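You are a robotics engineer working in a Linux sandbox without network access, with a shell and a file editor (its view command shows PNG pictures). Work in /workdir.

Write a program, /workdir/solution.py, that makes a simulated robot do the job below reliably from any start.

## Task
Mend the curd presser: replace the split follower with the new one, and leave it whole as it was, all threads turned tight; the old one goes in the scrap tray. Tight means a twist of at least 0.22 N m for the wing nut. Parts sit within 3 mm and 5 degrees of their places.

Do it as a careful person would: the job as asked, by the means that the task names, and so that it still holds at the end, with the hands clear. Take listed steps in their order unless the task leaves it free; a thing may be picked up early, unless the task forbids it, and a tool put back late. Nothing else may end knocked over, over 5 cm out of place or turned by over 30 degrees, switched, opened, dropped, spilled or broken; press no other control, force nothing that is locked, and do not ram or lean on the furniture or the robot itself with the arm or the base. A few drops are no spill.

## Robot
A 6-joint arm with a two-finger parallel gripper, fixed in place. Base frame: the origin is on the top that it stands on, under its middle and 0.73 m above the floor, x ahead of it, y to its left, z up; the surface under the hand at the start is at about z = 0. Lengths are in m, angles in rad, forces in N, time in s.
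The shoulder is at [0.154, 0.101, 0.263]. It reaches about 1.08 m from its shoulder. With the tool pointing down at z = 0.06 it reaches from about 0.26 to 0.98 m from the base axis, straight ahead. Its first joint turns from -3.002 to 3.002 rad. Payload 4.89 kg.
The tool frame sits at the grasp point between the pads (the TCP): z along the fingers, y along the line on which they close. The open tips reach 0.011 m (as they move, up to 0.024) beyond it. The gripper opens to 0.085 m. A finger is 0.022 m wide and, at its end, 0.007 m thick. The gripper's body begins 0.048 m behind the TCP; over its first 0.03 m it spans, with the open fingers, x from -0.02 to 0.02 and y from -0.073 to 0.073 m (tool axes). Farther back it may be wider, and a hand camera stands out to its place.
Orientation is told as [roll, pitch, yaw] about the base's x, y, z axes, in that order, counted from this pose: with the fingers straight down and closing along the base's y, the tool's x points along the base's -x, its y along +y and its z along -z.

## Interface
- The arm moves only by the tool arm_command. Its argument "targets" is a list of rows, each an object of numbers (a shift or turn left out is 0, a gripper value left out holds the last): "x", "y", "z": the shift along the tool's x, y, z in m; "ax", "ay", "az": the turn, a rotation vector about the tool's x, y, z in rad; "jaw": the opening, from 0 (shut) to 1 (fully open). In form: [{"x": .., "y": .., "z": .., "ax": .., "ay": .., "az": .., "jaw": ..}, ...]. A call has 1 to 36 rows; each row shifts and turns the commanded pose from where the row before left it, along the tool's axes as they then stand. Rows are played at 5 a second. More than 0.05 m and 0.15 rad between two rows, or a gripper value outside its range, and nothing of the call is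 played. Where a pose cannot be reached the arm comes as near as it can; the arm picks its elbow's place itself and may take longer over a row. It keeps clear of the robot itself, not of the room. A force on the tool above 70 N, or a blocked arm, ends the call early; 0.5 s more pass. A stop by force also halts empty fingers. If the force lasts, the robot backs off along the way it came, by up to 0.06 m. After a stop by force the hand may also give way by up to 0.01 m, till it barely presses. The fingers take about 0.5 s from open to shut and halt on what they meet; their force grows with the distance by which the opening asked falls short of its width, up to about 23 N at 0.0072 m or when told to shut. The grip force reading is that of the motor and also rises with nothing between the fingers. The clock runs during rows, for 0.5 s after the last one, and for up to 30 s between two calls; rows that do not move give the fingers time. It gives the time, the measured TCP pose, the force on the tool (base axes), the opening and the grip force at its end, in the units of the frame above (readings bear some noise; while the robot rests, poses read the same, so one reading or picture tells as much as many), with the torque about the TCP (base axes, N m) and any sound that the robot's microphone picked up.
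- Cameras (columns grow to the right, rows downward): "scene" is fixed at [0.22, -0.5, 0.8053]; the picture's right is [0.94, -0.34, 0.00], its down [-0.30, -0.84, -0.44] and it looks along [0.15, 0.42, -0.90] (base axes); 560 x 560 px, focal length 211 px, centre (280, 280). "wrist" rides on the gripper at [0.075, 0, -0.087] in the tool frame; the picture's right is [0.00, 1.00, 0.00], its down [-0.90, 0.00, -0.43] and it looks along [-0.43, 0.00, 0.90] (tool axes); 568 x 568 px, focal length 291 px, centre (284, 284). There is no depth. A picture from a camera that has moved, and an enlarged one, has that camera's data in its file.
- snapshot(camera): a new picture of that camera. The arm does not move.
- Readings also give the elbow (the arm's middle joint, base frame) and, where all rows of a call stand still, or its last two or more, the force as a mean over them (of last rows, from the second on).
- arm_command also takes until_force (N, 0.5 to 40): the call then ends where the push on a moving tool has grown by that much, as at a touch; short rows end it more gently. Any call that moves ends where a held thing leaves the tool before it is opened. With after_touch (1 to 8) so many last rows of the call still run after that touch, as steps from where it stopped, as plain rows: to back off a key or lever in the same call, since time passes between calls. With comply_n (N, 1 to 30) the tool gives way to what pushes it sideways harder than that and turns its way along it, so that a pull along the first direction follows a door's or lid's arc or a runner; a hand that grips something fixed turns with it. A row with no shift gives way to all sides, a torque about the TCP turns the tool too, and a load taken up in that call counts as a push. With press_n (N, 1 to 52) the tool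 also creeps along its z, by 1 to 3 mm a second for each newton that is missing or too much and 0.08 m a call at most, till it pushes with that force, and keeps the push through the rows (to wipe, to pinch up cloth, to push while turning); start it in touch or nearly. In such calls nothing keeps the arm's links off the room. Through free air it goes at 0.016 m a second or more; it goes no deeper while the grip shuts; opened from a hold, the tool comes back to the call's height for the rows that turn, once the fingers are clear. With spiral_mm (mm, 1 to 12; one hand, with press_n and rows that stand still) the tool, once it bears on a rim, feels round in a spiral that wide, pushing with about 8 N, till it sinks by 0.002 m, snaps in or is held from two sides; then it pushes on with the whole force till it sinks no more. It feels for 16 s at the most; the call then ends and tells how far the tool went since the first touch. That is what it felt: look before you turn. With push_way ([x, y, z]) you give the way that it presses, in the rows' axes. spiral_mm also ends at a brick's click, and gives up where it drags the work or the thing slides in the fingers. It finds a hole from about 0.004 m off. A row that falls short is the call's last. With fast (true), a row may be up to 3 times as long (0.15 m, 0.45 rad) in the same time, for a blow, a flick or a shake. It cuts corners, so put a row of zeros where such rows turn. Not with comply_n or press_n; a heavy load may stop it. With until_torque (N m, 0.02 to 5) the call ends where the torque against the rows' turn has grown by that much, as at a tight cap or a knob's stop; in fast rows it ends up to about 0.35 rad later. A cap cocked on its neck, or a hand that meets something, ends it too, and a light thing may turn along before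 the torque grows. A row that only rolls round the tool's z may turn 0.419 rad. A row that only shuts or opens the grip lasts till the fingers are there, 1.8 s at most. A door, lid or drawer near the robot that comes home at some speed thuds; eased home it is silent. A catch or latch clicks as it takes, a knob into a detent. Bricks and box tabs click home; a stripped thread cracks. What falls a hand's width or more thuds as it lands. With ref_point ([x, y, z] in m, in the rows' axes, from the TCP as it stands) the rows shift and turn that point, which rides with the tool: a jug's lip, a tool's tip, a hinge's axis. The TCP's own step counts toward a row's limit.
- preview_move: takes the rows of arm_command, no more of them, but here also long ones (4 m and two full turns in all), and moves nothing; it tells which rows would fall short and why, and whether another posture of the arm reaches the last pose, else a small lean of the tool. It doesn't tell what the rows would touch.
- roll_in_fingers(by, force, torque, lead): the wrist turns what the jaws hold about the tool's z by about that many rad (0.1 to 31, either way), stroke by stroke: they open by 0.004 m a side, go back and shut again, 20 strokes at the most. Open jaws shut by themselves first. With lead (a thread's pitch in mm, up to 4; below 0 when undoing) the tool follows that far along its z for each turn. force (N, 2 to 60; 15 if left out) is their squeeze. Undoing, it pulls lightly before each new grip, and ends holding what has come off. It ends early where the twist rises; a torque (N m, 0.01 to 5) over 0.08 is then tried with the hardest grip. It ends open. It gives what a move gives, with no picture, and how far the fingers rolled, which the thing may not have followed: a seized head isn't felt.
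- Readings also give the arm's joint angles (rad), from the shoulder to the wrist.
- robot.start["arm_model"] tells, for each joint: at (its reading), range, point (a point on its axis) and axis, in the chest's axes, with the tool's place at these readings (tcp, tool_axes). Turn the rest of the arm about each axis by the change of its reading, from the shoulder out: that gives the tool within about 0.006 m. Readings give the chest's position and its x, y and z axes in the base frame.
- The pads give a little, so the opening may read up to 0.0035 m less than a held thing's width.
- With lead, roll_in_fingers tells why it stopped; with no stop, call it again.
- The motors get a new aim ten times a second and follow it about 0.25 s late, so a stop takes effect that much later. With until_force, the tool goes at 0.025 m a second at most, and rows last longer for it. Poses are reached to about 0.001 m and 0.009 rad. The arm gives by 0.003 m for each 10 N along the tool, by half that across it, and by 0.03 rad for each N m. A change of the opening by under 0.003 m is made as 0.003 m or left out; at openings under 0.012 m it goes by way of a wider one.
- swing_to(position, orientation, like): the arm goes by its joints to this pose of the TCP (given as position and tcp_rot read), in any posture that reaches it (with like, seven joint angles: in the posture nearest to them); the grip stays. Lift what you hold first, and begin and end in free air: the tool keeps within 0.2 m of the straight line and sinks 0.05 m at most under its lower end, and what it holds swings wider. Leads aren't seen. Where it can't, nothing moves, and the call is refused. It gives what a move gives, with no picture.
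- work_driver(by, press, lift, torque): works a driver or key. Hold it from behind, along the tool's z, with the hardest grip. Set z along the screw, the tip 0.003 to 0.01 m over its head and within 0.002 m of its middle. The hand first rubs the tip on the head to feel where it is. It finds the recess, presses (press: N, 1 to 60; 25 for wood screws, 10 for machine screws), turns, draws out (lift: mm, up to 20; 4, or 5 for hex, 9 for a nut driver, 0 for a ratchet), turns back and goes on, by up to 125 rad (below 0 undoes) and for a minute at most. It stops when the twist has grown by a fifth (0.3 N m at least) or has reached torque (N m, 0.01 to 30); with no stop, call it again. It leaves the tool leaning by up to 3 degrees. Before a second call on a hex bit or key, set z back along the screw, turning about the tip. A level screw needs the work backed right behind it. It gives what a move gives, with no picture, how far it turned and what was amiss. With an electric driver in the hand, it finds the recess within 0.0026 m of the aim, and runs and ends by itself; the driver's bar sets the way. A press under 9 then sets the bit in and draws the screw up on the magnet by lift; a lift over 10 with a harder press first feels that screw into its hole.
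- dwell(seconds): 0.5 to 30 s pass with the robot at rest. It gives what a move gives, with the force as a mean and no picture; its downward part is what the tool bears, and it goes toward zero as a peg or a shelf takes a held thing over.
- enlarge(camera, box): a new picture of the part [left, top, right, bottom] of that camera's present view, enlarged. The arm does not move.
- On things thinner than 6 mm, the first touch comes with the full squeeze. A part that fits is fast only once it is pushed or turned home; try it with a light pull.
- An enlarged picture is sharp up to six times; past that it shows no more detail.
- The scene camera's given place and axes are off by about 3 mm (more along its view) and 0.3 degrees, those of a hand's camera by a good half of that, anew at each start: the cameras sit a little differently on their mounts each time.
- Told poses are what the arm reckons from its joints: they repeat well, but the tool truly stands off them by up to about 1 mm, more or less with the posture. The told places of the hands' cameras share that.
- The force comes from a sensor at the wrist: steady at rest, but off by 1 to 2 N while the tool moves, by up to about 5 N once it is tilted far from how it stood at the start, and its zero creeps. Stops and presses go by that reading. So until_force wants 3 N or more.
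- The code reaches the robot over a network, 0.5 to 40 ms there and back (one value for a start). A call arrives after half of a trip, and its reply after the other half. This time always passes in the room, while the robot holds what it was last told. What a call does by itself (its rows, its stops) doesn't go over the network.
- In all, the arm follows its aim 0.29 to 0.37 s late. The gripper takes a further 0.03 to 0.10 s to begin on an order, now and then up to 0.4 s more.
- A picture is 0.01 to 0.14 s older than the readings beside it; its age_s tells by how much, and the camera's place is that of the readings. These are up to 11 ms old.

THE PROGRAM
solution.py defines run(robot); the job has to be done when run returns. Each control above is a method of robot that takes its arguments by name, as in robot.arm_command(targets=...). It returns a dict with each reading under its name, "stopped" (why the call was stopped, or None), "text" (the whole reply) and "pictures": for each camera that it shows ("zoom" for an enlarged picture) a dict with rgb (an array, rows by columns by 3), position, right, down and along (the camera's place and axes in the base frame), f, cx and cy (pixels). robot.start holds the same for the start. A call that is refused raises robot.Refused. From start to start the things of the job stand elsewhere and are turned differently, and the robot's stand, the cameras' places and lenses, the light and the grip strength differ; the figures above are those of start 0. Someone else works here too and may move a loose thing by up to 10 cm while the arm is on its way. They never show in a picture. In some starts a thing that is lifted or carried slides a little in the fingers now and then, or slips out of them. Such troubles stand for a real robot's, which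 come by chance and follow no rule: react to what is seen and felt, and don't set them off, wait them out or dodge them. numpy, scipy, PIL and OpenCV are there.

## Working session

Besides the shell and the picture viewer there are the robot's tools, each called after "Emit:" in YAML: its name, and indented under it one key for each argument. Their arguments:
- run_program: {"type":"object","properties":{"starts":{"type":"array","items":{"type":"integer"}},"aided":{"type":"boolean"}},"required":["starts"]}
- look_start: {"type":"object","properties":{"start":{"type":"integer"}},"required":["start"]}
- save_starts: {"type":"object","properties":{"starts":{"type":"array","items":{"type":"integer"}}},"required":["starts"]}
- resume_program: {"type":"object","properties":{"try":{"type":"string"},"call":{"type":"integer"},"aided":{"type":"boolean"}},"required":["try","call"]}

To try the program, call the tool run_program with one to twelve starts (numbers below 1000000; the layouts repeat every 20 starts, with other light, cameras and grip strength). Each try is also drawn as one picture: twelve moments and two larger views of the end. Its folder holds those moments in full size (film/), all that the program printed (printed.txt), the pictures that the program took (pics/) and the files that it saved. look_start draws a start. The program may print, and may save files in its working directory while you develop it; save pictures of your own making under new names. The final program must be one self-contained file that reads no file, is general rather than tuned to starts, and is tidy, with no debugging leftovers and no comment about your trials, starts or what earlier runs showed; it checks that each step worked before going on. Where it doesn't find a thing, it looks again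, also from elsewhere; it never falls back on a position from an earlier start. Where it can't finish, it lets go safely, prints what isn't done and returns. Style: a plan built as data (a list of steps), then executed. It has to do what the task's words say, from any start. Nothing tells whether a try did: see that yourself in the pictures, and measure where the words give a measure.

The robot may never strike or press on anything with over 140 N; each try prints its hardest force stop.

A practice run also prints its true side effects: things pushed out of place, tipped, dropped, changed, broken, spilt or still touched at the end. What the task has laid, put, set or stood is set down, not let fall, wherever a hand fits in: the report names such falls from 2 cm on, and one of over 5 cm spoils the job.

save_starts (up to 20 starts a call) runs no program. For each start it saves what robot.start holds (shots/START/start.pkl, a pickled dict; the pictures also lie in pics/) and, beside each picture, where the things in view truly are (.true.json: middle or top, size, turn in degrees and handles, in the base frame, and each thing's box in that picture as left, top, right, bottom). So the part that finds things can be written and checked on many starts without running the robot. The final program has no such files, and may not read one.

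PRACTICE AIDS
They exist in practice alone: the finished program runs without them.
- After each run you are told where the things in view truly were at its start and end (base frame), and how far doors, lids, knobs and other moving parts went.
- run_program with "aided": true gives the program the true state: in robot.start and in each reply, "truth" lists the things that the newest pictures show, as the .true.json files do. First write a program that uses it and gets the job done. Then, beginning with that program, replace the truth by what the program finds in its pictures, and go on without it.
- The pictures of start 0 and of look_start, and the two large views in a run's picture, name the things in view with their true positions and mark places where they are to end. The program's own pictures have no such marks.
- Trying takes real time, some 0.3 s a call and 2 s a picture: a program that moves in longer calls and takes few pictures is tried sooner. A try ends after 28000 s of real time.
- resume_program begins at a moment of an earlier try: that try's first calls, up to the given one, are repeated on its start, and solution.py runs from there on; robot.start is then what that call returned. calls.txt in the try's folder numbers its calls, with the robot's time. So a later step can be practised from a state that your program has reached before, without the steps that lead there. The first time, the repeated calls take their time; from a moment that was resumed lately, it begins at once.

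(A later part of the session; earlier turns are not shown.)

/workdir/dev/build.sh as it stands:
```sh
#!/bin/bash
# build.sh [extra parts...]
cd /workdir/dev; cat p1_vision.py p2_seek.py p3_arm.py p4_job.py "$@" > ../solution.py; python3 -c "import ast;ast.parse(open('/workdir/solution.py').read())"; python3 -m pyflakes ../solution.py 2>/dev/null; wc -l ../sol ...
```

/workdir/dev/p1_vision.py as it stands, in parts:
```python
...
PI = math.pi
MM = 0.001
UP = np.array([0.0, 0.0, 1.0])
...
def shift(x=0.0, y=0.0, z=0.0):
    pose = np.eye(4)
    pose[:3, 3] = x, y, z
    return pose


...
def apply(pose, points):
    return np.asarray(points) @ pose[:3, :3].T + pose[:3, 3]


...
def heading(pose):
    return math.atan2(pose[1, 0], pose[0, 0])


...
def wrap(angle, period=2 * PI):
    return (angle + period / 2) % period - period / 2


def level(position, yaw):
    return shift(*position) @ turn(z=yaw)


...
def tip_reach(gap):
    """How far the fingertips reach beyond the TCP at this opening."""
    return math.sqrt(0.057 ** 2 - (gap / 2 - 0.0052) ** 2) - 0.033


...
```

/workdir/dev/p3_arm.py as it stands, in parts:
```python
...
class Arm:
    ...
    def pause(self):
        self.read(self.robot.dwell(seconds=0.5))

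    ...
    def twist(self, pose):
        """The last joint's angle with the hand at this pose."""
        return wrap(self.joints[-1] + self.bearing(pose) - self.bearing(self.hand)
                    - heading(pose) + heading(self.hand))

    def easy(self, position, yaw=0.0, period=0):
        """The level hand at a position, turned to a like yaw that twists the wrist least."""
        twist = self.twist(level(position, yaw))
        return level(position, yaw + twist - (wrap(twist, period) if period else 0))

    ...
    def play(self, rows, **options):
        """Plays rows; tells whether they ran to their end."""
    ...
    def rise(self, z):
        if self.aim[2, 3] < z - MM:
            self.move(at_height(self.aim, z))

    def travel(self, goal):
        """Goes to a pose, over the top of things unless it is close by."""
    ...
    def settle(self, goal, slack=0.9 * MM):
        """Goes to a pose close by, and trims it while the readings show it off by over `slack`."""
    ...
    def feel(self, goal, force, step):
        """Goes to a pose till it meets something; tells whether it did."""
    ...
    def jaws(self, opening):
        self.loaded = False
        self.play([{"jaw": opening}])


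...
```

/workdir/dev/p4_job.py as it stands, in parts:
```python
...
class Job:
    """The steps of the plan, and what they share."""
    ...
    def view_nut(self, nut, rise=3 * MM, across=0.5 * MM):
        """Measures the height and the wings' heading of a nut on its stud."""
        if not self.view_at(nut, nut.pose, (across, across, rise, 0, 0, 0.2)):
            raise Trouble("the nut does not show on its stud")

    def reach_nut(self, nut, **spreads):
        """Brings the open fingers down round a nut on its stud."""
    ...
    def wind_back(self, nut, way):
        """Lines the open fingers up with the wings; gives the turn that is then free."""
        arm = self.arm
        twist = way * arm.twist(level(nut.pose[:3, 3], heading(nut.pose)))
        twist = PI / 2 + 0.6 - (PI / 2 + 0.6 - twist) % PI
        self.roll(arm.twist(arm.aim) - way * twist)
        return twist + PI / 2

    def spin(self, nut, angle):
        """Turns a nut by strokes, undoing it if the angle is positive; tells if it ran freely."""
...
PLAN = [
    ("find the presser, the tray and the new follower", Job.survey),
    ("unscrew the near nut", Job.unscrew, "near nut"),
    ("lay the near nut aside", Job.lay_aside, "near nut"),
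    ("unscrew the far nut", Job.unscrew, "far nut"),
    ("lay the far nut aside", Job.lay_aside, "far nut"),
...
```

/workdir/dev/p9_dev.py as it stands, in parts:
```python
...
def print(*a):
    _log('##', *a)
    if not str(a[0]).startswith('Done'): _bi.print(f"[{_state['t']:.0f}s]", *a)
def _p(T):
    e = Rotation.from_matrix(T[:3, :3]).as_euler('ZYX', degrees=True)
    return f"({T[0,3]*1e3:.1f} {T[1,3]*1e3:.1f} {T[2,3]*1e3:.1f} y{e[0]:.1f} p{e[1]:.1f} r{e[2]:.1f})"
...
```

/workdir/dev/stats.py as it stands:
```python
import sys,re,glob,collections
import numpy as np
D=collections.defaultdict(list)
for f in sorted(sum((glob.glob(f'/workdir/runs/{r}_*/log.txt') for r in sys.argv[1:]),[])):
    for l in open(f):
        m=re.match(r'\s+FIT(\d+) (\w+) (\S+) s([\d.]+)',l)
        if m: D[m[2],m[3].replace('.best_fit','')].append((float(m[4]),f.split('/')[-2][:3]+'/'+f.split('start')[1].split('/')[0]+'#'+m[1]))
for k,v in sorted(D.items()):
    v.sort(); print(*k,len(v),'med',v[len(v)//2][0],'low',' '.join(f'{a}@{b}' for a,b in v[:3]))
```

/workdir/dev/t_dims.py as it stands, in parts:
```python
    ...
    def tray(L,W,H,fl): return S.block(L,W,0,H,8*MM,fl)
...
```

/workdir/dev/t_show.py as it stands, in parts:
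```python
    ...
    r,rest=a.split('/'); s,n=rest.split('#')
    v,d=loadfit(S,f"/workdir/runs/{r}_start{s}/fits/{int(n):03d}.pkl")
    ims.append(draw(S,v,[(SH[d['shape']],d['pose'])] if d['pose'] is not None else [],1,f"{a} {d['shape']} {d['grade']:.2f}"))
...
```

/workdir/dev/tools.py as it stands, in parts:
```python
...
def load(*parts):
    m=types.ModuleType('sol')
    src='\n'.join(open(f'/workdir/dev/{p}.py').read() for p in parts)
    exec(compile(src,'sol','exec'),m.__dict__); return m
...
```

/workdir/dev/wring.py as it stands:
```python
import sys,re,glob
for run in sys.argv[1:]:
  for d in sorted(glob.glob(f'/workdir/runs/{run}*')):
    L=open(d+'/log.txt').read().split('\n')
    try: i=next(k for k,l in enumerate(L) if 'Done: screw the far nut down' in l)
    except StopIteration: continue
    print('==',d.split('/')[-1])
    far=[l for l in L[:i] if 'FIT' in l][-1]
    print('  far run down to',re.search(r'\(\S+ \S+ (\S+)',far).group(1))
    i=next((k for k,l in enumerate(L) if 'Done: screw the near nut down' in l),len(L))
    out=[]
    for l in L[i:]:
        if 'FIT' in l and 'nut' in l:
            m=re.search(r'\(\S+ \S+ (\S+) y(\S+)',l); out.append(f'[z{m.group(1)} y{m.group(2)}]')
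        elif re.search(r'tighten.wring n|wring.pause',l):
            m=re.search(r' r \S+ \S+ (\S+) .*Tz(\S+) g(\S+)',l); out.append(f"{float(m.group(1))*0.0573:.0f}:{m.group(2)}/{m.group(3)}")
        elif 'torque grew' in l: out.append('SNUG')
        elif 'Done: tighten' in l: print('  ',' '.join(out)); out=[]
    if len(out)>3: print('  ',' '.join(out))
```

```bash
cd /workdir; python3 dev/wring.py 019 | cut -c1-900; python3 dev/stats.py 019; grep -h "left the tool" runs/019*/log.txt | cut -c1-160
```

```text
== 019_start20
  far run down to 156.2
   [z156.5 y-55.9] [z155.9 y-55.8] SNUG [z155.4 y-13.0] -18:0.08/17.9 -24:0.09/17.9 -30:0.05/17.6 -36:0.0/17.3 -41:0.08/16.6 -47:0.12/16.6 -52:0.13/16.6 -58:0.16/16.6 -64:0.15/16.6 -69:0.21/17.3 -72:0.17/17.3 -75:0.25/17.3 -78:0.31/17.3 -81:0.29/17.3 -83:0.3/17.3 -86:0.39/17.3 -86:0.22/17.3 -89:0.35/17.3 -89:0.19/17.3 -92:0.43/17.3 -92:0.21/17.3 -95:0.43/17.3 -95:0.23/17.3 -97:0.46/17.6 -98:0.26/17.3 -100:0.47/17.6 -101:0.29/17.6 -103:0.47/17.6 -103:0.29/17.6 [z154.9 y-72.5] SNUG [z154.7 y-81.5] -87:0.08/17.9 -92:0.01/17.6 -98:-0.04/17.3 -104:0.14/16.3 -109:0.29/17.3 -112:0.39/17.3 -112:0.31/17.3 -114:0.51/17.6 -115:0.34/17.6
   [z156.3 y-80.4] SNUG [z156.1 y-93.0] -99:0.09/17.9 -105:0.04/17.6 -110:-0.02/17.3 -116:0.13/16.3 -121:0.27/17.3 -124:0.3/17.3 -127:0.44/17.3 -127:0.21/17.3 -129:0.39/17.3 -130:0.21/17.3 -132:0.41/17.3 -132:0.25/17.3 -135:0.44/17.3 -136:0.23/17.3 -138:0.44/17.6 -138:0.24/17.3 -141:0.4/17.6 -141:0.24/17.3 -144:0.53/17.6 -144:0.25/17.6 -147:0.42/17.6 -147:0.28/17.6 -149:0.54/17.6 -150:0.28/17.6 -152:0.5/17.6 -152:0.29/17.6 -155:0.49/17.6 -155:0.32/17.6 -158:0.53/17.6 -158:0.3/17.6 -160:0.58/17.6 -161:0.38/17.6
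== 019_start22
  far run down to 156.2
   [z156.5 y-150.9] [z155.4 y-151.0] SNUG [z155.4 y14.2] 9:0.1/18.0 3:0.1/18.0 -2:0.11/18.0 -8:0.07/17.5 -14:0.01/17.3 -20:0.04/16.8 -25:0.14/16.8 -31:0.17/16.8 -37:0.18/16.8 -39:0.27/16.8 -42:0.24/16.8 -45:0.26/16.8 -48:0.29/17.3 -51:0.3/17.3 -53:0.34/17.3 -54:0.16/17.3 -59:0.33/17.3 -59:0.26/17.3 -62:0.41/17.3 -62:0.19/17.3 -65:0.45/17.3 -65:0.27/17.3 -68:0.44/17.3 -68:0.18/17.3 -71:0.29/17.3 -73:0.49/17.3 -74:0.38/17.3
   [z156.1 y-125.1] SNUG [z156.5 y-122.5] -128:0.11/18.0 -134:0.02/17.5 -139:-0.01/17.3 -145:0.1/16.8 -150:0.23/16.8 -153:0.29/16.8 -156:0.3/17.3 -159:0.26/17.3 -162:0.27/17.3 -165:0.3/17.3 -167:0.28/17.3 -170:0.33/17.3 -171:0.15/17.3 -176:0.4/17.3 -176:0.2/17.3 -179:0.38/17.3 -179:0.23/17.3 [z155.6 y-149.3] SNUG [z156.4 y31.2] 26:0.1/18.0 20:0.03/17.5 14:-0.03/17.3 9:0.14/16.3 3:0.3/17.3 1:0.36/17.3 0:0.21/17.3 -2:0.42/17.3 -2:0.26/17.3 -5:0.42/17.3 -6:0.25/17.3 -8:0.38/17.3 -8:0.23/17.3 -10:0.46/17.3 -11:0.22/17.3 -13:0.56/17.3 -14:0.25/17.3 -16:0.42/17.3 -17:0.38/17.3
== 019_start26
  far run down to 156.3
   [z156.4 y-29.1] [z155.7 y-29.1] SNUG [z155.6 y103.9] 99:0.08/17.9 93:0.09/17.9 87:0.07/17.9 81:0.03/17.7 76:-0.05/17.2 70:0.09/16.9 65:0.14/16.9 59:0.17/16.9 56:0.17/16.9 53:0.18/16.9 50:0.27/16.9 48:0.24/16.9 45:0.3/17.2 42:0.27/17.2 39:0.26/17.2 36:0.3/17.2 33:0.44/17.2 33:0.24/17.2 31:0.32/17.2 30:0.23/17.2 28:0.35/17.2 27:0.18/17.2 25:0.4/17.2 25:0.24/17.2 22:0.4/17.2 22:0.26/17.2 19:0.57/17.2 19:0.3/17.2 17:0.49/17.2 16:0.26/17.2 14:0.64/17.2 13:0.44/17.2
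   [z156.3 y-43.7] SNUG [z156.4 y-43.4] -48:0.1/17.9 -54:0.04/17.7 -60:-0.05/17.2 -65:0.13/16.9 -71:0.27/16.9 -74:0.31/17.2 -77:0.27/17.2 -80:0.36/17.2 -80:0.15/17.2 -85:0.41/17.2 -86:0.21/17.2 [z155.8 y-56.4] SNUG [z156.4 y124.9] 120:0.07/17.9 114:-0.01/17.7 108:-0.08/17.2 103:0.08/16.9 97:0.27/17.2 95:0.35/17.2 94:0.17/17.2 92:0.35/17.2 92:0.18/17.2 89:0.42/17.2 89:0.23/17.2 86:0.38/17.2 86:0.22/17.2 83:0.41/17.2 83:0.26/17.2 81:0.42/17.2 80:0.24/17.2 78:0.42/17.2 77:0.28/17.2 75:0.53/17.2 74:0.29/17.2 72:0.5/17.2 72:0.3/17.2 69:0.45/17.2 69:0.35/17.2
== 019_start29
  far run down to 156.2
   [z155.5 y-118.7] SNUG [z155.6 y-171.4] 3:0.13/17.9 -3:0.1/17.9 -8:0.09/17.6 -14:0.03/17.3 -19:0.04/16.6 -25:0.15/16.6 -31:0.18/16.6 -34:0.17/16.6 -39:0.21/16.6 -42:0.25/16.6 -45:0.25/16.6 -48:0.25/16.6 -51:0.3/17.3 -54:0.2/17.3 -56:0.39/17.3 -57:0.27/17.3 -59:0.38/17.3 -60:0.29/17.3 -62:0.35/17.3 -62:0.21/17.3 -65:0.37/17.3 -65:0.18/17.3 -68:0.49/17.3 -68:0.27/17.3 -70:0.57/17.3 -71:0.3/17.3 -73:0.48/17.3 -73:0.32/17.3 -76:0.51/17.3 -76:0.39/17.3
   [z156.3 y-123.5] SNUG [z156.3 y-122.7] -127:0.16/17.9 -133:0.08/17.6 -139:0.0/17.3 -145:0.1/16.6 -150:0.23/16.6 -153:0.26/16.6 -156:0.31/16.6 -159:0.29/17.3 -162:0.31/17.3 -164:0.32/17.3 -167:0.31/17.3 -170:0.32/17.3 -173:0.33/17.3 -176:0.33/17.3 [z156.1 y-146.4] SNUG [z156.6 y34.1] 29:0.13/17.9 23:0.05/17.6 18:-0.03/17.3 12:0.17/16.6 10:0.24/16.6 7:0.28/16.6 4:0.32/17.3 3:0.17/17.3 1:0.34/17.3 1:0.2/17.3 -2:0.39/17.3 -2:0.21/17.3 -5:0.39/17.3 -5:0.22/17.3 -7:0.51/17.3 -8:0.21/17.3 -10:0.49/17.3 -11:0.22/17.3 -13:0.55/17.3 -14:0.22/17.3 -16:0.43/17.3 -16:0.29/17.3 -19:0.46/17.3 -19:0.31/17.3 -22:0.54/17.3 -22:0.31/17.3 -24:0.6/17.3 -25:0.35/17.3
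== 019_start33
  far run down to 156.3
   [z156.4 y-170.8] [z155.7 y-170.8] SNUG [z155.2 y-15.8] -21:0.09/17.9 -27:0.04/17.7 -32:-0.03/17.2 -38:0.06/16.9 -43:0.14/16.9 -49:0.16/16.9 -55:0.15/17.2 -61:0.19/17.2 -66:0.27/17.2 -69:0.32/17.2 -72:0.36/17.2 -72:0.22/17.2 -75:0.38/17.2 -75:0.18/17.2 -80:0.41/17.2 -81:0.22/17.2 -83:0.45/17.7 -83:0.27/17.7 -86:0.59/17.7 -86:0.34/17.7 -89:0.51/17.7 -89:0.32/17.7 -92:0.54/17.7 -92:0.36/17.7
   [z156.5 y-106.1] SNUG [z156.2 y-106.9] -112:0.04/17.9 -118:-0.02/17.7 -124:-0.03/17.2 -129:0.08/16.4 -135:0.18/16.9 -141:0.2/17.2 -144:0.23/17.2 -147:0.26/17.2 -149:0.29/17.2 -152:0.34/17.2 -152:0.14/17.2 -158:0.33/17.7 -160:0.36/17.7 -161:0.18/17.7 -166:0.39/17.7 -167:0.19/17.7 -169:0.38/17.7 -169:0.22/17.7 -172:0.4/17.7 -172:0.25/17.7 -174:0.47/17.7 -175:0.28/17.7 [z156.0 y-144.0] SNUG [z156.4 y23.1] 18:0.06/17.9 12:0.02/17.7 7:-0.05/17.2 1:0.11/16.9 -4:0.28/17.2 -7:0.37/17.2 -7:0.21/17.2 -10:0.54/17.7 -10:0.35/17.7
== 019_start35
  far run down to 155.9
   [z156.1 y-164.3] SNUG [z155.7 y-164.2] 10:0.13/18.1 5:0.1/18.1 -1:0.03/17.5 -7:-0.03/17.3 -13:0.13/16.7 -18:0.14/16.7 -24:0.21/16.7 -27:0.19/16.7 -30:0.23/16.7 -32:0.26/16.7 -35:0.28/16.7 -38:0.31/16.7 -41:0.33/17.3 -44:0.33/17.3 -46:0.35/17.3 -47:0.22/17.3 -49:0.4/17.3 -50:0.19/17.3 -52:0.45/17.3 -52:0.22/17.3 -55:0.42/17.3 -55:0.3/17.3 -58:0.52/17.3 -58:0.33/17.3 -60:0.53/17.3 -61:0.34/17.3
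   [z156.4 y-144.7] SNUG [z156.3 y-134.6] -140:0.08/18.1 -145:0.02/17.5 -151:-0.05/17.3 -157:0.05/16.7 -162:0.18/16.7 -168:0.22/16.7 -171:0.26/16.7 -174:0.22/16.7 -176:0.24/17.3 -179:0.29/17.3 [z156.0 y-152.7] SNUG [z156.3 y46.3] -139:0.09/18.1 -144:0.03/17.5 -150:-0.06/17.3 -156:0.04/16.7 -161:0.19/16.7 -164:0.18/16.7 -170:0.19/16.7 -173:0.23/16.7 -176:0.22/16.7 -178:0.27/16.7 179:0.27/17.3 [z156.2 y-154.9] SNUG [z156.3 y41.3] -144:0.09/18.1 -150:0.01/17.5 -155:-0.08/17.3 -161:0.05/16.7 -166:0.19/16.7 -169:0.2/16.7 -172:0.24/16.7 -175:0.25/16.7 -178:0.25/16.7 179:0.31/17.3 [z156.3 y-154.4] SNUG [z155.9 y15.5] 11:0.1/18.1 5:0.05/17.5 -1:-0.05/17.3 -6:0.14/16.7 -12:0.35/16.7 -12:0.19/16.7 -14:0.41/17.3 -15:0.2/17.3 -18:0.39/17.3 -18:0.15/17.3 -23:0.36/17.3 -23:0.28/17.3 -26:0.47/17.3 -26:0.29/17.3 -29:0.51/17.3 -29:0.3/17.3 -32:0.47/17.3 -32:0.36/17.3
== 019_start38
  far run down to 156.3
   [z156.3 y-61.0] [z155.5 y-61.2] [z154.7 y-41.2] SNUG [z154.9 y-26.9] -32:0.1/18.0 -38:0.1/18.0 -43:0.12/18.0 -49:0.07/18.0 -55:0.05/17.7 -61:-0.04/17.2 -66:0.12/16.3 -72:0.14/16.8 -78:0.16/16.8 -83:0.16/16.8 -89:0.19/16.8 -92:0.24/16.8 -94:0.24/17.2 -98:0.28/17.2 -100:0.3/17.2 -103:0.29/17.2 -106:0.46/17.2 -106:0.19/17.2 -109:0.39/17.2 -109:0.22/17.2 -111:0.45/17.2 -112:0.27/17.2 -114:0.55/17.2 -115:0.25/17.2 -117:0.56/17.2 -118:0.3/17.2 [z154.4 y-87.7] SNUG [z155.0 y-86.9] -92:0.1/18.0 -98:0.05/17.7 -104:-0.04/17.2 -109:0.14/16.8 -114:0.43/16.8 -115:0.22/16.8 -117:0.41/17.2 -118:0.29/17.2 -120:0.48/17.2 -120:0.3/17.2 -123:0.56/17.2 -123:0.33/17.2
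   [z156.1 y-68.9] SNUG [z156.1 y-53.0] -58:0.12/18.0 -64:0.06/17.7 -70:-0.07/17.2 -75:0.1/16.8 -81:0.18/16.8 -87:0.2/16.8 -89:0.25/17.2 -92:0.31/17.2 -95:0.21/17.2 -98:0.25/17.2 -101:0.28/17.2 -103:0.29/17.2 -106:0.28/17.2 -109:0.34/17.2 -110:0.13/17.2 -115:0.35/17.2 -115:0.18/17.2 -120:0.37/17.2 -121:0.19/17.2 -123:0.34/17.2 -124:0.21/17.2 -126:0.4/17.2 -127:0.2/17.2 -129:0.41/17.2 -130:0.21/17.2 -132:0.52/17.2 -132:0.23/17.2 -135:0.42/17.2 -135:0.22/17.2 -138:0.43/17.2 -138:0.24/17.2 -140:0.46/17.2 -140:0.26/17.2 -143:0.5/17.2 -144:0.29/17.2 [z155.4 y-113.8] SNUG [z156.0 y-113.0] -118:0.1/18.0 -124:0.01/17.7 -130:-0.08/17.2 -135:0.16/16.8 -138:0.28/16.8 -141:0.34/17.2 -141:0.2/17.2 -143:0.38/17.2 -144:0.23/17.2 -146:0.45/17.2 -147:0.22/17.2 -149:0.57/17.2 -149:0.24/17.2 -152:0.49/17.2 -152:0.31/17.2
== 019_start51
  far run down to 156.2
   [z156.2 y-108.4] [z155.6 y-107.9] SNUG [z155.5 y-141.3] 34:0.09/18.0 28:0.11/18.0 22:0.09/18.0 17:0.07/17.7 10:0.0/17.1 5:0.03/16.8 -1:0.11/16.8 -6:0.18/16.8 -9:0.19/16.8 -12:0.23/16.8 -15:0.24/16.8 -17:0.24/16.8 -20:0.27/17.1 -23:0.26/17.1 -26:0.32/17.1 -26:0.17/17.1 -29:0.41/17.1 -29:0.22/17.1 -32:0.44/17.1 -32:0.24/17.1 -34:0.42/17.1 -35:0.18/17.1 -37:0.43/17.1 -37:0.31/17.1
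   [z156.3 y-175.8] SNUG [z156.2 y20.3] 15:0.12/18.0 9:0.07/17.7 3:0.01/17.1 -2:0.05/16.8 -8:0.14/16.8 -13:0.18/16.8 -16:0.17/16.8 -19:0.18/16.8 -22:0.19/16.8 -25:0.22/16.8 -27:0.22/16.8 -30:0.24/16.8 -33:0.32/17.1 -33:0.1/17.1 -39:0.28/17.1 -42:0.28/17.1 -45:0.24/17.1 -47:0.37/17.1 -48:0.22/17.1 -50:0.33/17.1 -50:0.22/17.1 -53:0.4/17.1 -53:0.13/17.1 -59:0.46/17.1 -59:0.28/17.1 -61:0.37/17.1 -62:0.34/17.1
bar approach.view_at 17 med 0.9 low 0.83@019/20#17 0.83@019/38#17 0.86@019/26#17
bar carry.view_at 16 med 0.91 low 0.82@019/38#37 0.86@019/20#36 0.88@019/33#22
bar find.view_at 9 med 0.81 low 0.67@019/20#32 0.76@019/51#32 0.78@019/29#32
bar inspect.view_at 8 med 0.81 low 0.76@019/38#62 0.78@019/51#57 0.8@019/29#58
bar lower.check_hold 16 med 0.88 low 0.8@019/51#35 0.82@019/20#18 0.86@019/20#35
bar search.sight 12 med 0.78 low 0.66@019/20#33 0.76@019/29#31 0.76@019/38#33
follower approach.view_at 17 med 0.88 low 0.77@019/26#28 0.8@019/38#21 0.83@019/29#21
follower carry.view_at 16 med 0.89 low 0.83@019/29#30 0.84@019/20#24 0.84@019/33#33
follower find.view_at 8 med 0.93 low 0.89@019/26#27 0.89@019/38#29 0.91@019/33#30
follower lower.check_hold 16 med 0.96 low 0.84@019/20#23 0.88@019/22#27 0.9@019/29#23
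follower search.sight 18 med 0.91 low 0.37@019/38#22 0.76@019/22#4 0.79@019/26#29
mould install.mould 8 med 0.79 low 0.69@019/33#28 0.73@019/26#25 0.75@019/51#25
nut approach.view_at 35 med 0.98 low 0.07@019/20#46 0.95@019/22#42 0.96@019/22#50
nut carry.view_at 32 med 0.98 low 0.96@019/20#10 0.96@019/29#16 0.96@019/33#10
nut find.view_at 19 med 0.95 low 0.33@019/22#48 0.35@019/33#50 0.36@019/51#45
nut lower.check_hold 32 med 0.99 low 0.96@019/33#9 0.96@019/35#46 0.97@019/22#19
nut search.sight 25 med 0.71 low 0.31@019/20#47 0.47@019/20#48 0.64@019/22#47
nut view_nut.view_at 156 med 0.98 low 0.91@019/22#63 0.92@019/26#59 0.92@019/33#12
presser measure_presser.sight 8 med 0.81 low 0.74@019/38#1 0.8@019/29#1 0.81@019/22#1
tray search.sight 24 med 0.94 low 0.79@019/35#22 0.81@019/38#20 0.88@019/22#3
107 t173.0 lower.travel.move n9 p 29.9 -569.2 45.1 r 3 0 -1569 j7 -0.29 F[0.0, 0.3, 0.3] Tz0.02 g0.0 stopped in row 9: the held thing left the tool; the command
239 t345.8 lower.travel.move n9 p -9.7 -751.0 76.5 r 0 -2 -1562 j7 -0.28 F[0.3, 0.1, 0.3] Tz0.0 g0.0 stopped in row 8: the held thing left the tool; the command
395 t506.6 travel.rise.move n9 p 80.5 -668.8 159.3 r -2 0 -1569 j7 -0.17 F[0.1, 0.2, 0.0] Tz-0.01 g0.0 stopped in row 6: the held thing left the tool; the comma
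279 t421.4 travel.rise.move n4 p 299.7 -519.2 259.7 r 5 -2 -1572 j7 0.20 F[-0.4, 0.6, -0.6] Tz-0.02 g0.0 stopped in row 4: the held thing left the tool; the com
```

```bash
cd /workdir/dev; cat x_thread2.py | head -30; ls ../runs/019_start20 | head -40; tail -3 ../runs/019_start20/calls.txt; grep -n "Done: unscrew the near" -B40 ../runs/019_start20/log.txt | grep -E "spin|roll" | head -8 | cut -c1-200
```

```text
def _down(job, nut, strokes=19):
    global NUT_SEAT, THREAD
    job.reach_nut(nut); print('engage', _p(nut.pose))
    NUT_SEAT -= 0.005; THREAD += 0.005
    total = 0; last = heading(nut.pose); out = []
    for k in range(strokes):
        room = job.wind_back(nut, -1); y0 = job.arm.twist(job.arm.aim)
        free = job.spin(nut, -room + 0.005); total += job.arm.twist(job.arm.aim) - y0
        if k in (1, 5, 10) or k > 11 or not free:
            job.view_nut(nut); out.append(f"{math.degrees(total):.0f}:{nut.pose[2,3]*1e3:.1f}/{math.degrees(heading(nut.pose)):.0f}")
        if not free: break
    NUT_SEAT += 0.005; THREAD -= 0.005
    print('free' if free else 'STOP', ' '.join(out))
    job.arm.rise(0.24)

def _off(job, nut):
    job.reach_nut(nut, rise=0, across=2 * MM)
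    nut.home = inverse(job.presser) @ level(nut.pose[:3, 3], heading(job.presser))
    job.spin(nut, PI / 2); job.view_nut(nut); job.spin(nut, 12.5 * PI); job.view_nut(nut); job.arm.rise(0.235)

def _run(robot):
    job = Job(robot); arm = job.arm
    arm.jaws(1.0); views = job.measure_presser(); job.front = -1
    near, far = job.parts['near nut'], job.parts['far nut']
    for p in (near, far): p.pose = job.presser @ p.home
    x = robot.start['position'][0]
    if abs(x - 0.5775) < 0.002:      # 5
        _off(job, near); job.lay_aside(near); _off(job, far); job.install(far); _down(job, far)
calls.txt
film
film.png
fits
log.txt
pics
printed.txt
solution.py
state_00.pkl
state_01.pkl
state_02.pkl
state_03.pkl
state_04.pkl
state_05.pkl
state_06.pkl
state_07.pkl
state_08.pkl
state_09.pkl
state_10.pkl
state_11.pkl
state_12.pkl
state_13.pkl
state_14.pkl
state_15.pkl
state_16.pkl
721 981.5 s dwell
722 981.5 s enlarge
723 983.1 s arm_command
61-53 t91.0 spin.wind_back.roll n8 p 299.9 -334.9 183.9 r 2 0 -2852 j7 1.57 F[-0.1, -0.3, 0.1] Tz0.02 g50.9  
62-54 t93.5 unscrew.spin n2 p 299.8 -334.9 184.1 r 2 0 -2855 j7 1.57 F[0.0, -1.2, -2.5] Tz0.0 g17.9  
63-55 t95.8 unscrew.spin.roll n8 p 300.1 -335.0 184.6 r 2 -2 283 j7 -1.56 F[-0.3, -0.3, 0.2] Tz-0.03 g17.9  
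64-56 t97.8 unscrew.spin.jaws n1 p 300.2 -335.0 184.5 r 2 -2 285 j7 -1.57 F[0.2, 0.0, -0.2] Tz0.0 g50.9  
65-57 t100.3 spin.wind_back.roll n8 p 300.1 -335.0 184.3 r -2 -2 -2862 j7 1.58 F[-0.4, -0.8, 0.2] Tz0.0 g50.9  
66-58 t102.5 unscrew.spin n2 p 300.1 -335.0 184.4 r -2 -4 -2862 j7 1.58 F[0.3, -1.4, -3.0] Tz0.01 g17.9  
67-59 t104.8 unscrew.spin.roll n8 p 299.9 -335.0 185.0 r 0 -3 283 j7 -1.57 F[0.1, 0.1, 0.0] Tz-0.01 g17.9  
68-60 t106.9 unscrew.spin.jaws n1 p 299.9 -334.9 186.0 r 0 -3 284 j7 -1.57 F[-0.5, 0.1, 0.4] Tz0.01 g50.9  
```

```bash
cd /workdir/dev; cat > mkres.py <<'E'
import sys,pickle,numpy as np
r,s=sys.argv[1].split('/'); k=int(sys.argv[2])
d=pickle.load(open(f'/workdir/runs/{r}_start{s}/state_{k:02d}.pkl','rb'))
d.pop('wrist')
def lit(x):
    if isinstance(x,np.ndarray): return f"np.array({x.tolist()})"
    if isinstance(x,dict): return '{'+', '.join(f'{a!r}: {lit(b)}' for a,b in x.items())+'}'
    if isinstance(x,tuple): return '('+', '.join(lit(b) for b in x)+',)'
    if isinstance(x,np.floating): return repr(float(x))
    return repr(x)
open('/workdir/dev/x_state.py','w').write(f'''
_S = {lit(d)}
_STEP = {k}
def _restore(robot):
    job = Job(robot); a = job.arm
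    job.presser, job.front, a.mount, a.aim, job.tray.pose = _S['presser'], _S['front'], _S['mount'], _S['aim'], _S['tray']
    a.base, a.offset = _S['base'], _S['offset']
    for k, (pose, home) in _S['parts'].items(): job.parts[k].pose, job.parts[k].home = pose, home
    return job
''')
print('try',f'{r}_start{s}','call',d['n'])
E
cat > x_undo.py <<'E'

def _run(robot):
    job = _restore(robot); arm = job.arm
    for name in ("near nut", "far nut"):
        nut = job.parts[name]
        job.reach_nut(nut, rise=2 * MM, across=2 * MM)
        job.wind_back(nut, 1); y0 = heading(nut.pose)
        arm.settle(level(nut.pose[:3, 3] + nut.grip * UP, heading(arm.aim)))
        zero = arm.torque; arm.jaws(0.0); out = []
        for k in range(26):
            arm.play([{"az": -0.025}] * 3); a = arm.torque - zero; arm.pause()
            out.append(f"{a:.2f}/{arm.torque - zero:.2f}")
        nut.pose = level(nut.pose[:3, 3], heading(arm.hand)); arm.jaws(nut.jaw); job.view_nut(nut)
        print(name, ' '.join(out), 'turned', round(math.degrees(wrap(heading(nut.pose) - y0, PI))), _p(nut.pose))
        arm.rise(0.24)
E
python3 mkres.py 019/20 16; ./build.sh p9_dev.py x_state.py x_undo.py
```

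```text
try 019_start20 call 723
1605 ../solution.py
```

Emit:
resume_program:
  try: "019_start20"
  call: 723
  aided: true

```text
start 20: the program crashed; ended at 983 s after 0 calls; force stops 0; side effects: none; picture: runs/020_start20/film.png
truly, at the start (base frame, m): curd mould middle [0.3, -0.42, 0.062], turned -90.0 degrees; new follower middle [0.135, -0.546, 0.033], turned -158.0 degrees; cross bar middle [0.3, -0.42, 0.147], turned -90.0 degrees; wing nut middle [0.3, -0.335, 0.166], turned -90.0 degrees; wing nut middle [0.3, -0.505, 0.166], turned -90.0 degrees; split follower middle [0.3, -0.42, 0.105], turned -90.0 degrees; scrap top [0.405, -0.15, 0.004], turned -90.0 degrees; scrap tray middle [0.405, -0.15, 0.015], turned -90.0 degrees
truly, at the end (base frame, m): curd mould middle [0.3, -0.42, 0.061], turned -90.0 degrees; new follower middle [0.299, -0.421, 0.105], turned -129.0 degrees; cross bar middle [0.3, -0.42, 0.147], turned -90.0 degrees; wing nut middle [0.3, -0.335, 0.166], turned -84.0 degrees; wing nut middle [0.3, -0.505, 0.167], turned 50.0 degrees; split follower middle [0.407, -0.151, 0.037], turned -90.0 degrees; scrap top [0.405, -0.15, 0.004], turned -90.0 degrees; leaflet middle [0.507, -0.759, 0.133], turned -91.0 degrees
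Traceback (most recent call last):
  File "solution.py", line 1568, in run
    _run(_Robot(robot))
    ~~~~^^^^^^^^^^^^^^^
  File "solution.py", line 1593, in _run
    job = _restore(robot); arm = job.arm
  File "solution.py", line 1586, in _restore
    job = Job(robot); a = job.arm
  File "solution.py", line 858, in __init__
    self.arm = Arm(robot)
               ~~~^^^^^^^
  File "solution.py", line 647, in __init__
    self.mount = inverse(self.hand) @ told_camera(robot.start["pictures"]["wrist"])
                                                  ~~~~~~~~~~~~~~~~~~~~~~~^^^^^^^^^
KeyError: 'wrist'
```

```bash
cd /workdir/dev; sed -i 's|    job = Job(robot); a = job.arm|    robot.start["pictures"]["wrist"] = robot.snapshot(camera="wrist")["pictures"]["wrist"]\n    job = Job(robot); a = job.arm|' mkres.py; python3 mkres.py 019/20 16; ./build.sh p9_dev.py x_state.py x_undo.py
```

```text
try 019_start20 call 723
1606 ../solution.py
```

Emit:
resume_program:
  try: "019_start20"
  call: 723
  aided: true

```text
start 20: the program ran to its end; ended at 1144 s after 137 calls; force stops 0; side effects: none; picture: runs/021_start20/film.png
truly, at the start (base frame, m): curd mould middle [0.3, -0.42, 0.062], turned -90.0 degrees; new follower middle [0.135, -0.546, 0.033], turned -158.0 degrees; cross bar middle [0.3, -0.42, 0.147], turned -90.0 degrees; wing nut middle [0.3, -0.335, 0.166], turned -90.0 degrees; wing nut middle [0.3, -0.505, 0.166], turned -90.0 degrees; split follower middle [0.3, -0.42, 0.105], turned -90.0 degrees; scrap top [0.405, -0.15, 0.004], turned -90.0 degrees; scrap tray middle [0.405, -0.15, 0.015], turned -90.0 degrees
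truly, at the end (base frame, m): curd mould middle [0.3, -0.42, 0.062], turned -90.0 degrees; new follower middle [0.299, -0.421, 0.105], turned -129.0 degrees; cross bar middle [0.3, -0.42, 0.147], turned -89.0 degrees; wing nut middle [0.3, -0.335, 0.166], turned -2.0 degrees; wing nut middle [0.3, -0.505, 0.167], turned 158.0 degrees; split follower middle [0.407, -0.151, 0.037], turned -90.0 degrees; scrap top [0.405, -0.15, 0.004], turned -90.0 degrees; leaflet middle [0.507, -0.759, 0.133], turned -91.0 degrees; scrap tray middle [0.405, -0.15, 0.015], turned -90.0 degrees
[1062s] near nut -0.08/-0.02 -0.04/0.07 0.03/0.12 0.05/0.10 -0.06/0.03 -0.19/-0.09 -0.24/-0.18 -0.61/-0.36 -0.80/-0.56 -0.80/-0.54 -0.74/-0.49 -0.67/-0.43 -0.63/-0.44 -0.59/-0.40 -0.29/-0.23 -0.48/-0.27 -0.26/-0.24 -0.32/-0.18 -0.37/-0.19 -0.31/-0.16 -0.25/-0.14 -0.20/-0.10 -0.19/-0.09 -0.14/-0.08 -0.15/-0.08 -0.10/-0.05 turned 82 (300.0 -335.1 155.3 y-1.5 p0.0 r0.0)
[1142s] far nut -0.05/-0.02 -0.04/-0.01 -0.05/-0.03 -0.05/-0.03 -0.05/-0.01 -0.04/0.01 -0.03/0.04 -0.03/-0.02 -0.04/0.00 -0.04/0.01 -0.03/0.01 -0.03/0.00 -0.03/-0.02 -0.03/0.01 -0.03/0.03 -0.02/-0.01 -0.03/-0.01 -0.04/-0.03 -0.06/-0.03 -0.04/-0.03 -0.03/-0.02 -0.03/-0.01 -0.04/-0.03 -0.04/-0.04 -0.04/-0.02 -0.03/-0.04 turned -71 (299.8 -505.0 156.4 y-21.7 p0.0 r0.0)
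end at 1143.5 calls 137
```

```bash
cd /workdir/dev; python3 mkres.py 019/20 0; ./build.sh p9_dev.py x_state.py x_undo.py
```

```text
try 019_start20 call 17
1606 ../solution.py
```

Emit:
resume_program:
  try: "019_start20"
  call: 17
  aided: true

```text
start 20: the program ran to its end; ended at 185 s after 137 calls; force stops 0; side effects: none; picture: runs/022_start20/film.png
truly, at the start (base frame, m): curd mould middle [0.3, -0.42, 0.062], turned -90.0 degrees; new follower middle [0.135, -0.546, 0.033], turned -158.0 degrees; cross bar middle [0.3, -0.42, 0.147], turned -90.0 degrees; wing nut middle [0.3, -0.335, 0.166], turned -90.0 degrees; wing nut middle [0.3, -0.505, 0.166], turned -90.0 degrees; split follower middle [0.3, -0.42, 0.105], turned -90.0 degrees; scrap top [0.405, -0.15, 0.004], turned -90.0 degrees; scrap tray middle [0.405, -0.15, 0.015], turned -90.0 degrees
truly, at the end (base frame, m): curd mould middle [0.3, -0.42, 0.062], turned -90.0 degrees; new follower middle [0.135, -0.546, 0.033], turned -158.0 degrees; cross bar middle [0.3, -0.42, 0.147], turned -90.0 degrees; wing nut middle [0.3, -0.335, 0.167], turned -4.0 degrees; wing nut middle [0.3, -0.505, 0.167], turned -3.0 degrees; split follower middle [0.3, -0.42, 0.105], turned -90.0 degrees; scrap top [0.405, -0.15, 0.004], turned -90.0 degrees; leaflet middle [0.507, -0.759, 0.133], turned -91.0 degrees; scrap tray middle [0.405, -0.15, 0.015], turned -90.0 degrees
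[104s] near nut -0.11/-0.08 -0.07/-0.05 0.00/0.02 0.04/0.06 -0.06/-0.03 -0.25/-0.21 -0.33/-0.30 -0.31/-0.29 -0.27/-0.27 -0.24/-0.22 -0.18/-0.17 -0.13/-0.11 -0.07/-0.05 -0.06/-0.05 -0.04/-0.04 -0.06/-0.05 -0.04/-0.03 -0.04/-0.04 -0.05/-0.06 -0.03/-0.03 -0.04/-0.03 -0.04/-0.04 -0.04/-0.03 -0.05/-0.05 -0.04/-0.03 -0.04/-0.02 turned 87 (300.0 -335.2 155.8 y-3.3 p0.0 r0.0)
[183s] far nut -0.09/-0.06 -0.07/-0.06 -0.02/0.00 0.01/0.04 -0.06/-0.05 -0.26/-0.22 -0.32/-0.29 -0.33/-0.32 -0.27/-0.26 -0.23/-0.22 -0.17/-0.16 -0.10/-0.10 -0.07/-0.06 -0.06/-0.06 -0.06/-0.06 -0.06/-0.06 -0.05/-0.04 -0.06/-0.06 -0.05/-0.05 -0.06/-0.06 -0.05/-0.05 -0.04/-0.05 -0.06/-0.06 -0.05/-0.05 -0.06/-0.05 -0.05/-0.04 turned 87 (300.0 -505.0 155.7 y-2.7 p0.0 r0.0)
end at 185.0 calls 137
```

```bash
cd /workdir/runs; ls; grep -l engage */printed.txt; for f in $(grep -l engage */printed.txt); do echo == $f; cut -c1-600 $f; done; cat ../dev/x_thread.py; sed -n 30,60p ../dev/x_thread2.py
```

```text
002_start1
003_start5
004_start5
005_start5
006_start5
007_start5
008_start5
009_start0
009_start13
009_start17
009_start2
009_start5
009_start6
010_start15
010_start17
010_start9
011_start2
011_start5
012_start2
012_start5
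013_start0
013_start13
013_start2
013_start5
014_start1
014_start17
014_start3
014_start5
014_start6
014_start9
015_start0
015_start2
015_start6
016_start0
016_start6
017_start1
017_start10
017_start11
017_start3
017_start4
017_start5
017_start7
017_start8
018_start12
018_start14
018_start16
018_start18
018_start19
018_start6
019_start20
019_start22
019_start26
019_start29
019_start33
019_start35
019_start38
019_start51
020_start20
021_start20
022_start20
013_start0/printed.txt
013_start13/printed.txt
013_start2/printed.txt
013_start5/printed.txt
== 013_start0/printed.txt
[179s] engage (300.2 -335.6 162.8 y-90.0 p0.0 r0.0)
[289s] STOP 254:162.0/-163 974:159.9/-163 1875:156.7/-163 2145:155.6/-58
end at 291.3 calls 191
== 013_start13/printed.txt
[177s] engage (250.0 -654.6 162.8 y-44.1 p0.0 r0.0)
[282s] STOP 311:161.7/-175 1031:159.1/-175 1932:156.2/-174 2174:155.3/-36
end at 283.9 calls 193
== 013_start2/printed.txt
[163s] engage (200.4 -654.7 162.6 y-89.8 p0.0 r0.0)
[272s] STOP 270:161.4/-179 991:159.1/-179 1892:156.3/-180 2167:155.1/-74
end at 273.6 calls 187
== 013_start5/printed.txt
[168s]   it slipped from the fingers
[337s] engage (299.0 -605.1 163.0 y-90.2 p0.0 r0.0)
[439s] STOP 260:162.5/-170 980:159.8/-170 1879:156.8/-169 2174:155.4/-84
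end at 441.1 calls 309


def _steps(job, nut, n, da=0.08, limit=9):
    arm = job.arm
    job.wind_back(nut, -1)
    zero = job.steady_torque(); arm.jaws(0.0); out = []
    for k in range(n):
        arm.play([{"az": da}, {"az": 0.0}])
        out.append(f"{arm.torque - zero:.2f}/{arm.gap*1e3:.1f}")
        if arm.torque - zero > limit or arm.twist(arm.aim) > 2.7: break
    nut.pose = level(nut.pose[:3, 3], heading(arm.hand))
    arm.jaws(nut.jaw); job.view_nut(nut)
    print(' '.join(out), _p(nut.pose))

def _run(robot):
    job = Job(robot); arm = job.arm
    arm.jaws(1.0); job.measure_presser()
    near, far = job.parts['near nut'], job.parts['far nut']
    for p in (near, far): p.pose = job.presser @ p.home
    if robot.start['position'][0] > 0.55:
        job.reach_nut(near, rise=0, across=2 * MM)
        job.spin(near, 2 * PI); job.view_nut(near); print('undone', _p(near.pose))
        print('free', job.spin(near, -3 * PI)); job.view_nut(near); print(_p(near.pose))
        _steps(job, near, 30); _steps(job, near, 30)
    else:
        job.reach_nut(near, rise=0, across=2 * MM)
        job.spin(near, 6 * PI); job.view_nut(near); print('near undone', _p(near.pose))
        arm.rise(0.24)
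        job.reach_nut(far, rise=0, across=2 * MM)
        _steps(job, far, 12, limit=0.33)
        job.spin(far, PI); job.view_nut(far); print('far undone', _p(far.pose))
        _steps(job, far, 30, 0.12, limit=0.33); _steps(job, far, 30, 0.12, limit=0.33)
    arm.rise(0.3)
        _off(job, near); job.lay_aside(near); _off(job, far); job.install(far); _down(job, far)
    elif abs(x - 0.4505) < 0.001:    # 2
        _off(job, far); job.install(far); _down(job, far)
    elif abs(x - 0.4481) < 0.001:    # 0
        _off(job, near); job.install(near); _down(job, near)
    else:
        _off(job, far); far.home = far.home @ turn(z=0.8); job.install(far); _down(job, far)
    arm.rise(0.3)
```

```bash
cd /workdir/runs; for f in 012*/printed.txt 011*/printed.txt; do echo == $f; cut -c1-700 $f; done; cd ..; python3 dev/wring.py 015 016 017 | grep -oE "== .*|far run down to .*|\[z[^]]*\]|SNUG" | tr '\n' ' ' | sed 's/==/\n==/g' | cut -c1-400
```

```text
== 012_start2/printed.txt
[86s] near undone (200.1 -484.6 158.9 y-113.0 p0.0 r0.0)
[111s] 0.10/18.0 0.04/17.6 -0.02/17.6 -0.10/17.2 0.14/16.4 0.35/17.2 (200.1 -654.9 155.2 y-90.4 p0.0 r0.0)
[123s] far undone (200.0 -654.6 155.9 y-114.6 p0.0 r0.0)
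[152s] 0.03/18.0 0.04/18.0 0.02/18.0 0.02/18.0 0.00/18.0 0.04/18.0 0.04/18.0 0.02/18.0 0.04/18.0 0.03/18.0 0.04/18.0 0.06/18.0 0.01/18.0 0.02/18.0 0.02/18.0 0.03/18.0 0.03/18.0 0.03/18.0 0.08/18.0 (200.3 -655.0 155.4 y114.5 p0.0 r0.0)
[172s] 0.10/18.0 0.04/17.6 -0.03/17.2 0.11/16.8 0.20/16.8 0.24/16.8 0.27/17.2 0.44/17.2 (200.3 -654.9 155.0 y-90.4 p0.0 r0.0)
end at 173.1 calls 140
== 012_start5/printed.txt
[54s] undone (299.1 -435.2 156.7 y-112.6 p0.0 r0.0)
[74s] free False
[75s] (299.4 -435.1 156.0 y-53.5 p0.0 r0.0)
[116s] 0.04/18.0 0.03/18.0 0.09/18.0 0.14/18.0 0.12/18.0 0.04/17.6 0.01/17.6 -0.08/17.2 0.13/16.8 0.17/16.8 0.23/16.8 0.27/16.8 0.30/16.8 0.40/17.2 0.75/17.2 1.68/18.8 1.74/21.2 2.07/23.6 2.48/26.4 3.03/29.2 3.65/32.0 1.09/32.8 1.07/33.6 0.85/28.0 0.77/28.4 0.69/28.8 0.63/28.8 0.32/16.0 0.46/15.6 0.57/14.8 (299.3 -434.7 155.7 y90.3 p0.0 r0.0)
[157s] 0.15/18.0 0.08/18.0 0.03/18.0 -0.04/17.6 0.00/17.2 0.27/17.2 0.49/17.2 1.10/18.0 1.73/20.0 1.67/22.8 2.21/24.8 2.70/27.6 3.23/30.8 3.92/33.6 1.23/34.4 1.10/35.2 1.10/35.6 1.00/36.0 0.96/36.4 0.98/36.0 0.32/15.6 0.47/15.2 0.65/15.2 0.06/12.0 0.10/10.4 0.16/9.2 0.06/0.0 0.03/0.0 0.66/0.0 0.01/0.0 (299.4 -434.7 155.2 y90.0 p0.0 r0.0)
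end at 158.6 calls 138
== 011_start2/printed.txt
[190s] Could not unscrew the near nut: the nut does not rise on its thread.
[190s] Not done: unscrew the near nut; lay the near nut aside; unscrew the far nut; lay the far nut aside; lay the cross bar aside; put the split follower in the scrap tray; put the new follower in the mould; put the cross bar on the studs; put the far nut on its stud; screw the far nut down; put the near nut on its stud; screw the near nut down; tighten the far nut; tighten the near nut; check the presser; lift the hand clear.
end at 190.2 calls 122
== 011_start5/printed.txt
[704s] Could not screw the far nut down: the nut does not run down its thread.
[704s] Not done: screw the far nut down; put the near nut on its stud; screw the near nut down; tighten the far nut; tighten the near nut; check the presser; lift the hand clear.
end at 704.1 calls 546

== 017_start1 far run down to 156.5 [z156.7 y-146.6] [z155.9 y-146.8] [z155.4 y-146.9] SNUG [z154.7 y-94.7] [z156.5 y-154.0] SNUG [z156.6 y15.0] 
== 017_start10 far run down to 156.4 [z156.6 y-68.5] [z156.0 y-68.8] SNUG [z155.6 y-24.5] [z155.1 y-84.3] SNUG [z155.4 y-84.0] [z156.3 y-64.0] SNUG [z156.3 y-72.5] 
== 017_start11 far run down to 157.1 [z156.8 y-176.7] [z156.4 y3.4] [z155.8 y3.5] [z154.9 y3.2] SNUG [z154.4 y-65.7] [z153.5 y-132.5] 
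== 017_start3 far run down to 156.5 [z156.5 y-69.7] [z156.0 y-69.8] SNUG [z155.5 y-33.6] [z154.6 y-94.4] SNUG [z155.4 y-94.2] [z156.8 y-33.1] SNUG [z156.3 y-17.4] [z156.0 y-77.9] SNUG [z156.1 y-84.8] 
== 017_start4 far run down to 156.3 
== 017_start7 far run down to 156.7 [z156.5 y-68.0] [z156.1 y-67.9] SNUG [z155.6 y-26.5] [z156.6 y-68.3] SNUG [z156.4 y-51.0] 
== 017_start8 far run down to 156.8 [z156.7 y-54.0] [z156.0 y-53.3] [z155.4 y-52.8] SNUG [z155.2 y-46.7] [z154.8 y-107.3] SNUG [z155.0 y-106.4] [z157.0 y-1.2] SNUG [z156.8 y-8.7] 
```

```bash
cd /workdir/dev; cat > x_prof.py <<'E'

def _profile(job, nut, way, n, da=0.075, limit=0.6):
    arm = job.arm
    job.wind_back(nut, way); y0 = heading(nut.pose)
    arm.settle(level(nut.pose[:3, 3] + nut.grip * UP, heading(arm.aim)))
    zero = arm.torque; arm.jaws(0.0); out = []
    for k in range(n):
        arm.play([{"az": -way * da / 3}] * 3); a = arm.torque - zero; arm.pause()
        out.append(f"{a:.2f}/{arm.torque - zero:.2f}")
        if abs(arm.torque - zero) > limit or abs(arm.twist(arm.aim)) > 2.75: break
    nut.pose = level(nut.pose[:3, 3], heading(arm.hand)); arm.jaws(nut.jaw); job.view_nut(nut)
    print('way', way, ' '.join(out), 'turned', round(math.degrees(wrap(heading(nut.pose) - y0, PI))), _p(nut.pose))

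def _down(job, nut, n):
    out = []
    for k in range(n):
        free = job.spin(nut, -PI); job.view_nut(nut); out.append(f"{nut.pose[2,3]*1e3:.1f}/{math.degrees(heading(nut.pose)):.0f}")
        if not free: break
    print('free' if free else 'SNUG', ' '.join(out))
    return free
E
cat > x_e1.py <<'E'

def _run(robot):
    job = _restore(robot); arm = job.arm
    near, far = job.parts["near nut"], job.parts["far nut"]
    job.reach_nut(far); print('far', _p(far.pose))
    _down(job, far, 8)
    _profile(job, far, -1, 24)
    _profile(job, far, 1, 20)
    arm.rise(0.24)
E
python3 mkres.py 019/20 10; ./build.sh p9_dev.py x_state.py x_prof.py x_e1.py
```

```text
try 019_start20 call 464
1620 ../solution.py
```

Emit:
resume_program:
  try: "019_start20"
  call: 464
  aided: true

```text
start 20: the program crashed; ended at 650 s after 5 calls; force stops 3, the hardest at 92 N; side effects: none; picture: runs/023_start20/film.png
truly, at the start (base frame, m): curd mould middle [0.3, -0.42, 0.062], turned -90.0 degrees; new follower middle [0.135, -0.546, 0.033], turned -158.0 degrees; cross bar middle [0.3, -0.42, 0.147], turned -90.0 degrees; wing nut middle [0.3, -0.335, 0.166], turned -90.0 degrees; wing nut middle [0.3, -0.505, 0.166], turned -90.0 degrees; split follower middle [0.3, -0.42, 0.105], turned -90.0 degrees; scrap top [0.405, -0.15, 0.004], turned -90.0 degrees; scrap tray middle [0.405, -0.15, 0.015], turned -90.0 degrees
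truly, at the end (base frame, m): curd mould middle [0.3, -0.42, 0.062], turned -90.0 degrees; new follower middle [0.135, -0.546, 0.033], turned -158.0 degrees; cross bar middle [0.299, -0.421, 0.147], turned -90.0 degrees; wing nut middle [0.132, -0.421, 0.011], turned 88.0 degrees; wing nut middle [0.3, -0.505, 0.166], turned -77.0 degrees; split follower middle [0.3, -0.42, 0.105], turned -88.0 degrees; scrap top [0.405, -0.15, 0.004], turned -90.0 degrees; leaflet middle [0.507, -0.759, 0.133], turned -91.0 degrees
Traceback (most recent call last):
  File "solution.py", line 1568, in run
    _run(_Robot(robot))
    ~~~~^^^^^^^^^^^^^^^
  File "solution.py", line 1616, in _run
    job.reach_nut(far); print('far', _p(far.pose))
    ~~~~~~~~~~~~~^^^^^
  File "solution.py", line 1335, in reach_nut
    self.view_nut(nut, **spreads)
    ~~~~~~~~~~~~~^^^^^^^^^^^^^^^^
  File "solution.py", line 1328, in view_nut
    raise Trouble("the nut does not show on its stud")
<run_path>.Trouble: the nut does not show on its stud
```

```bash
cd /workdir/dev; cat > x_e1.py <<'E'

def _steps(job, a, b):
    for words, step, *names in PLAN[a:b]:
        step(job, *(job.parts[n] for n in names)); print('Done: ' + words)

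def _bartop(job):
    arm = job.arm; out = []
    arm.jaws(0.0)
    for u in (-0.045, 0.045):
        hand = arm.easy(apply(job.presser, (u, 0, 0.156 + tip_reach(0) + 0.004)), heading(job.presser) + PI / 2, PI)
        arm.travel(hand); arm.settle(hand)
        arm.feel(shift(z=-0.008) @ hand, 4, 0.3 * MM)
        F = job.robot.dwell(seconds=0.5)
        out.append(f"{(F['position'][2] - tip_reach(0)) * 1e3:.2f} F{F['ft_force'][2]}")
        arm.rise(0.24)
    print('bar top', *out)

def _run(robot):
    job = Job(robot); arm = job.arm
    near, far = job.parts["near nut"], job.parts["far nut"]
    _steps(job, 0, 1)
    for nut in (near, far):
        job.reach_nut(nut, rise=2 * MM, across=2 * MM); job.view_nut(nut); print('original', _p(nut.pose)); arm.rise(0.24)
    _steps(job, 1, 11)
    job.reach_nut(far); job.view_nut(far); print('far', _p(far.pose))
    _down(job, far, 8)
    _profile(job, far, -1, 24)
    _profile(job, far, 1, 20)
    arm.rise(0.24)
E
./build.sh p9_dev.py x_prof.py x_e1.py
```

```text
1630 ../solution.py
```

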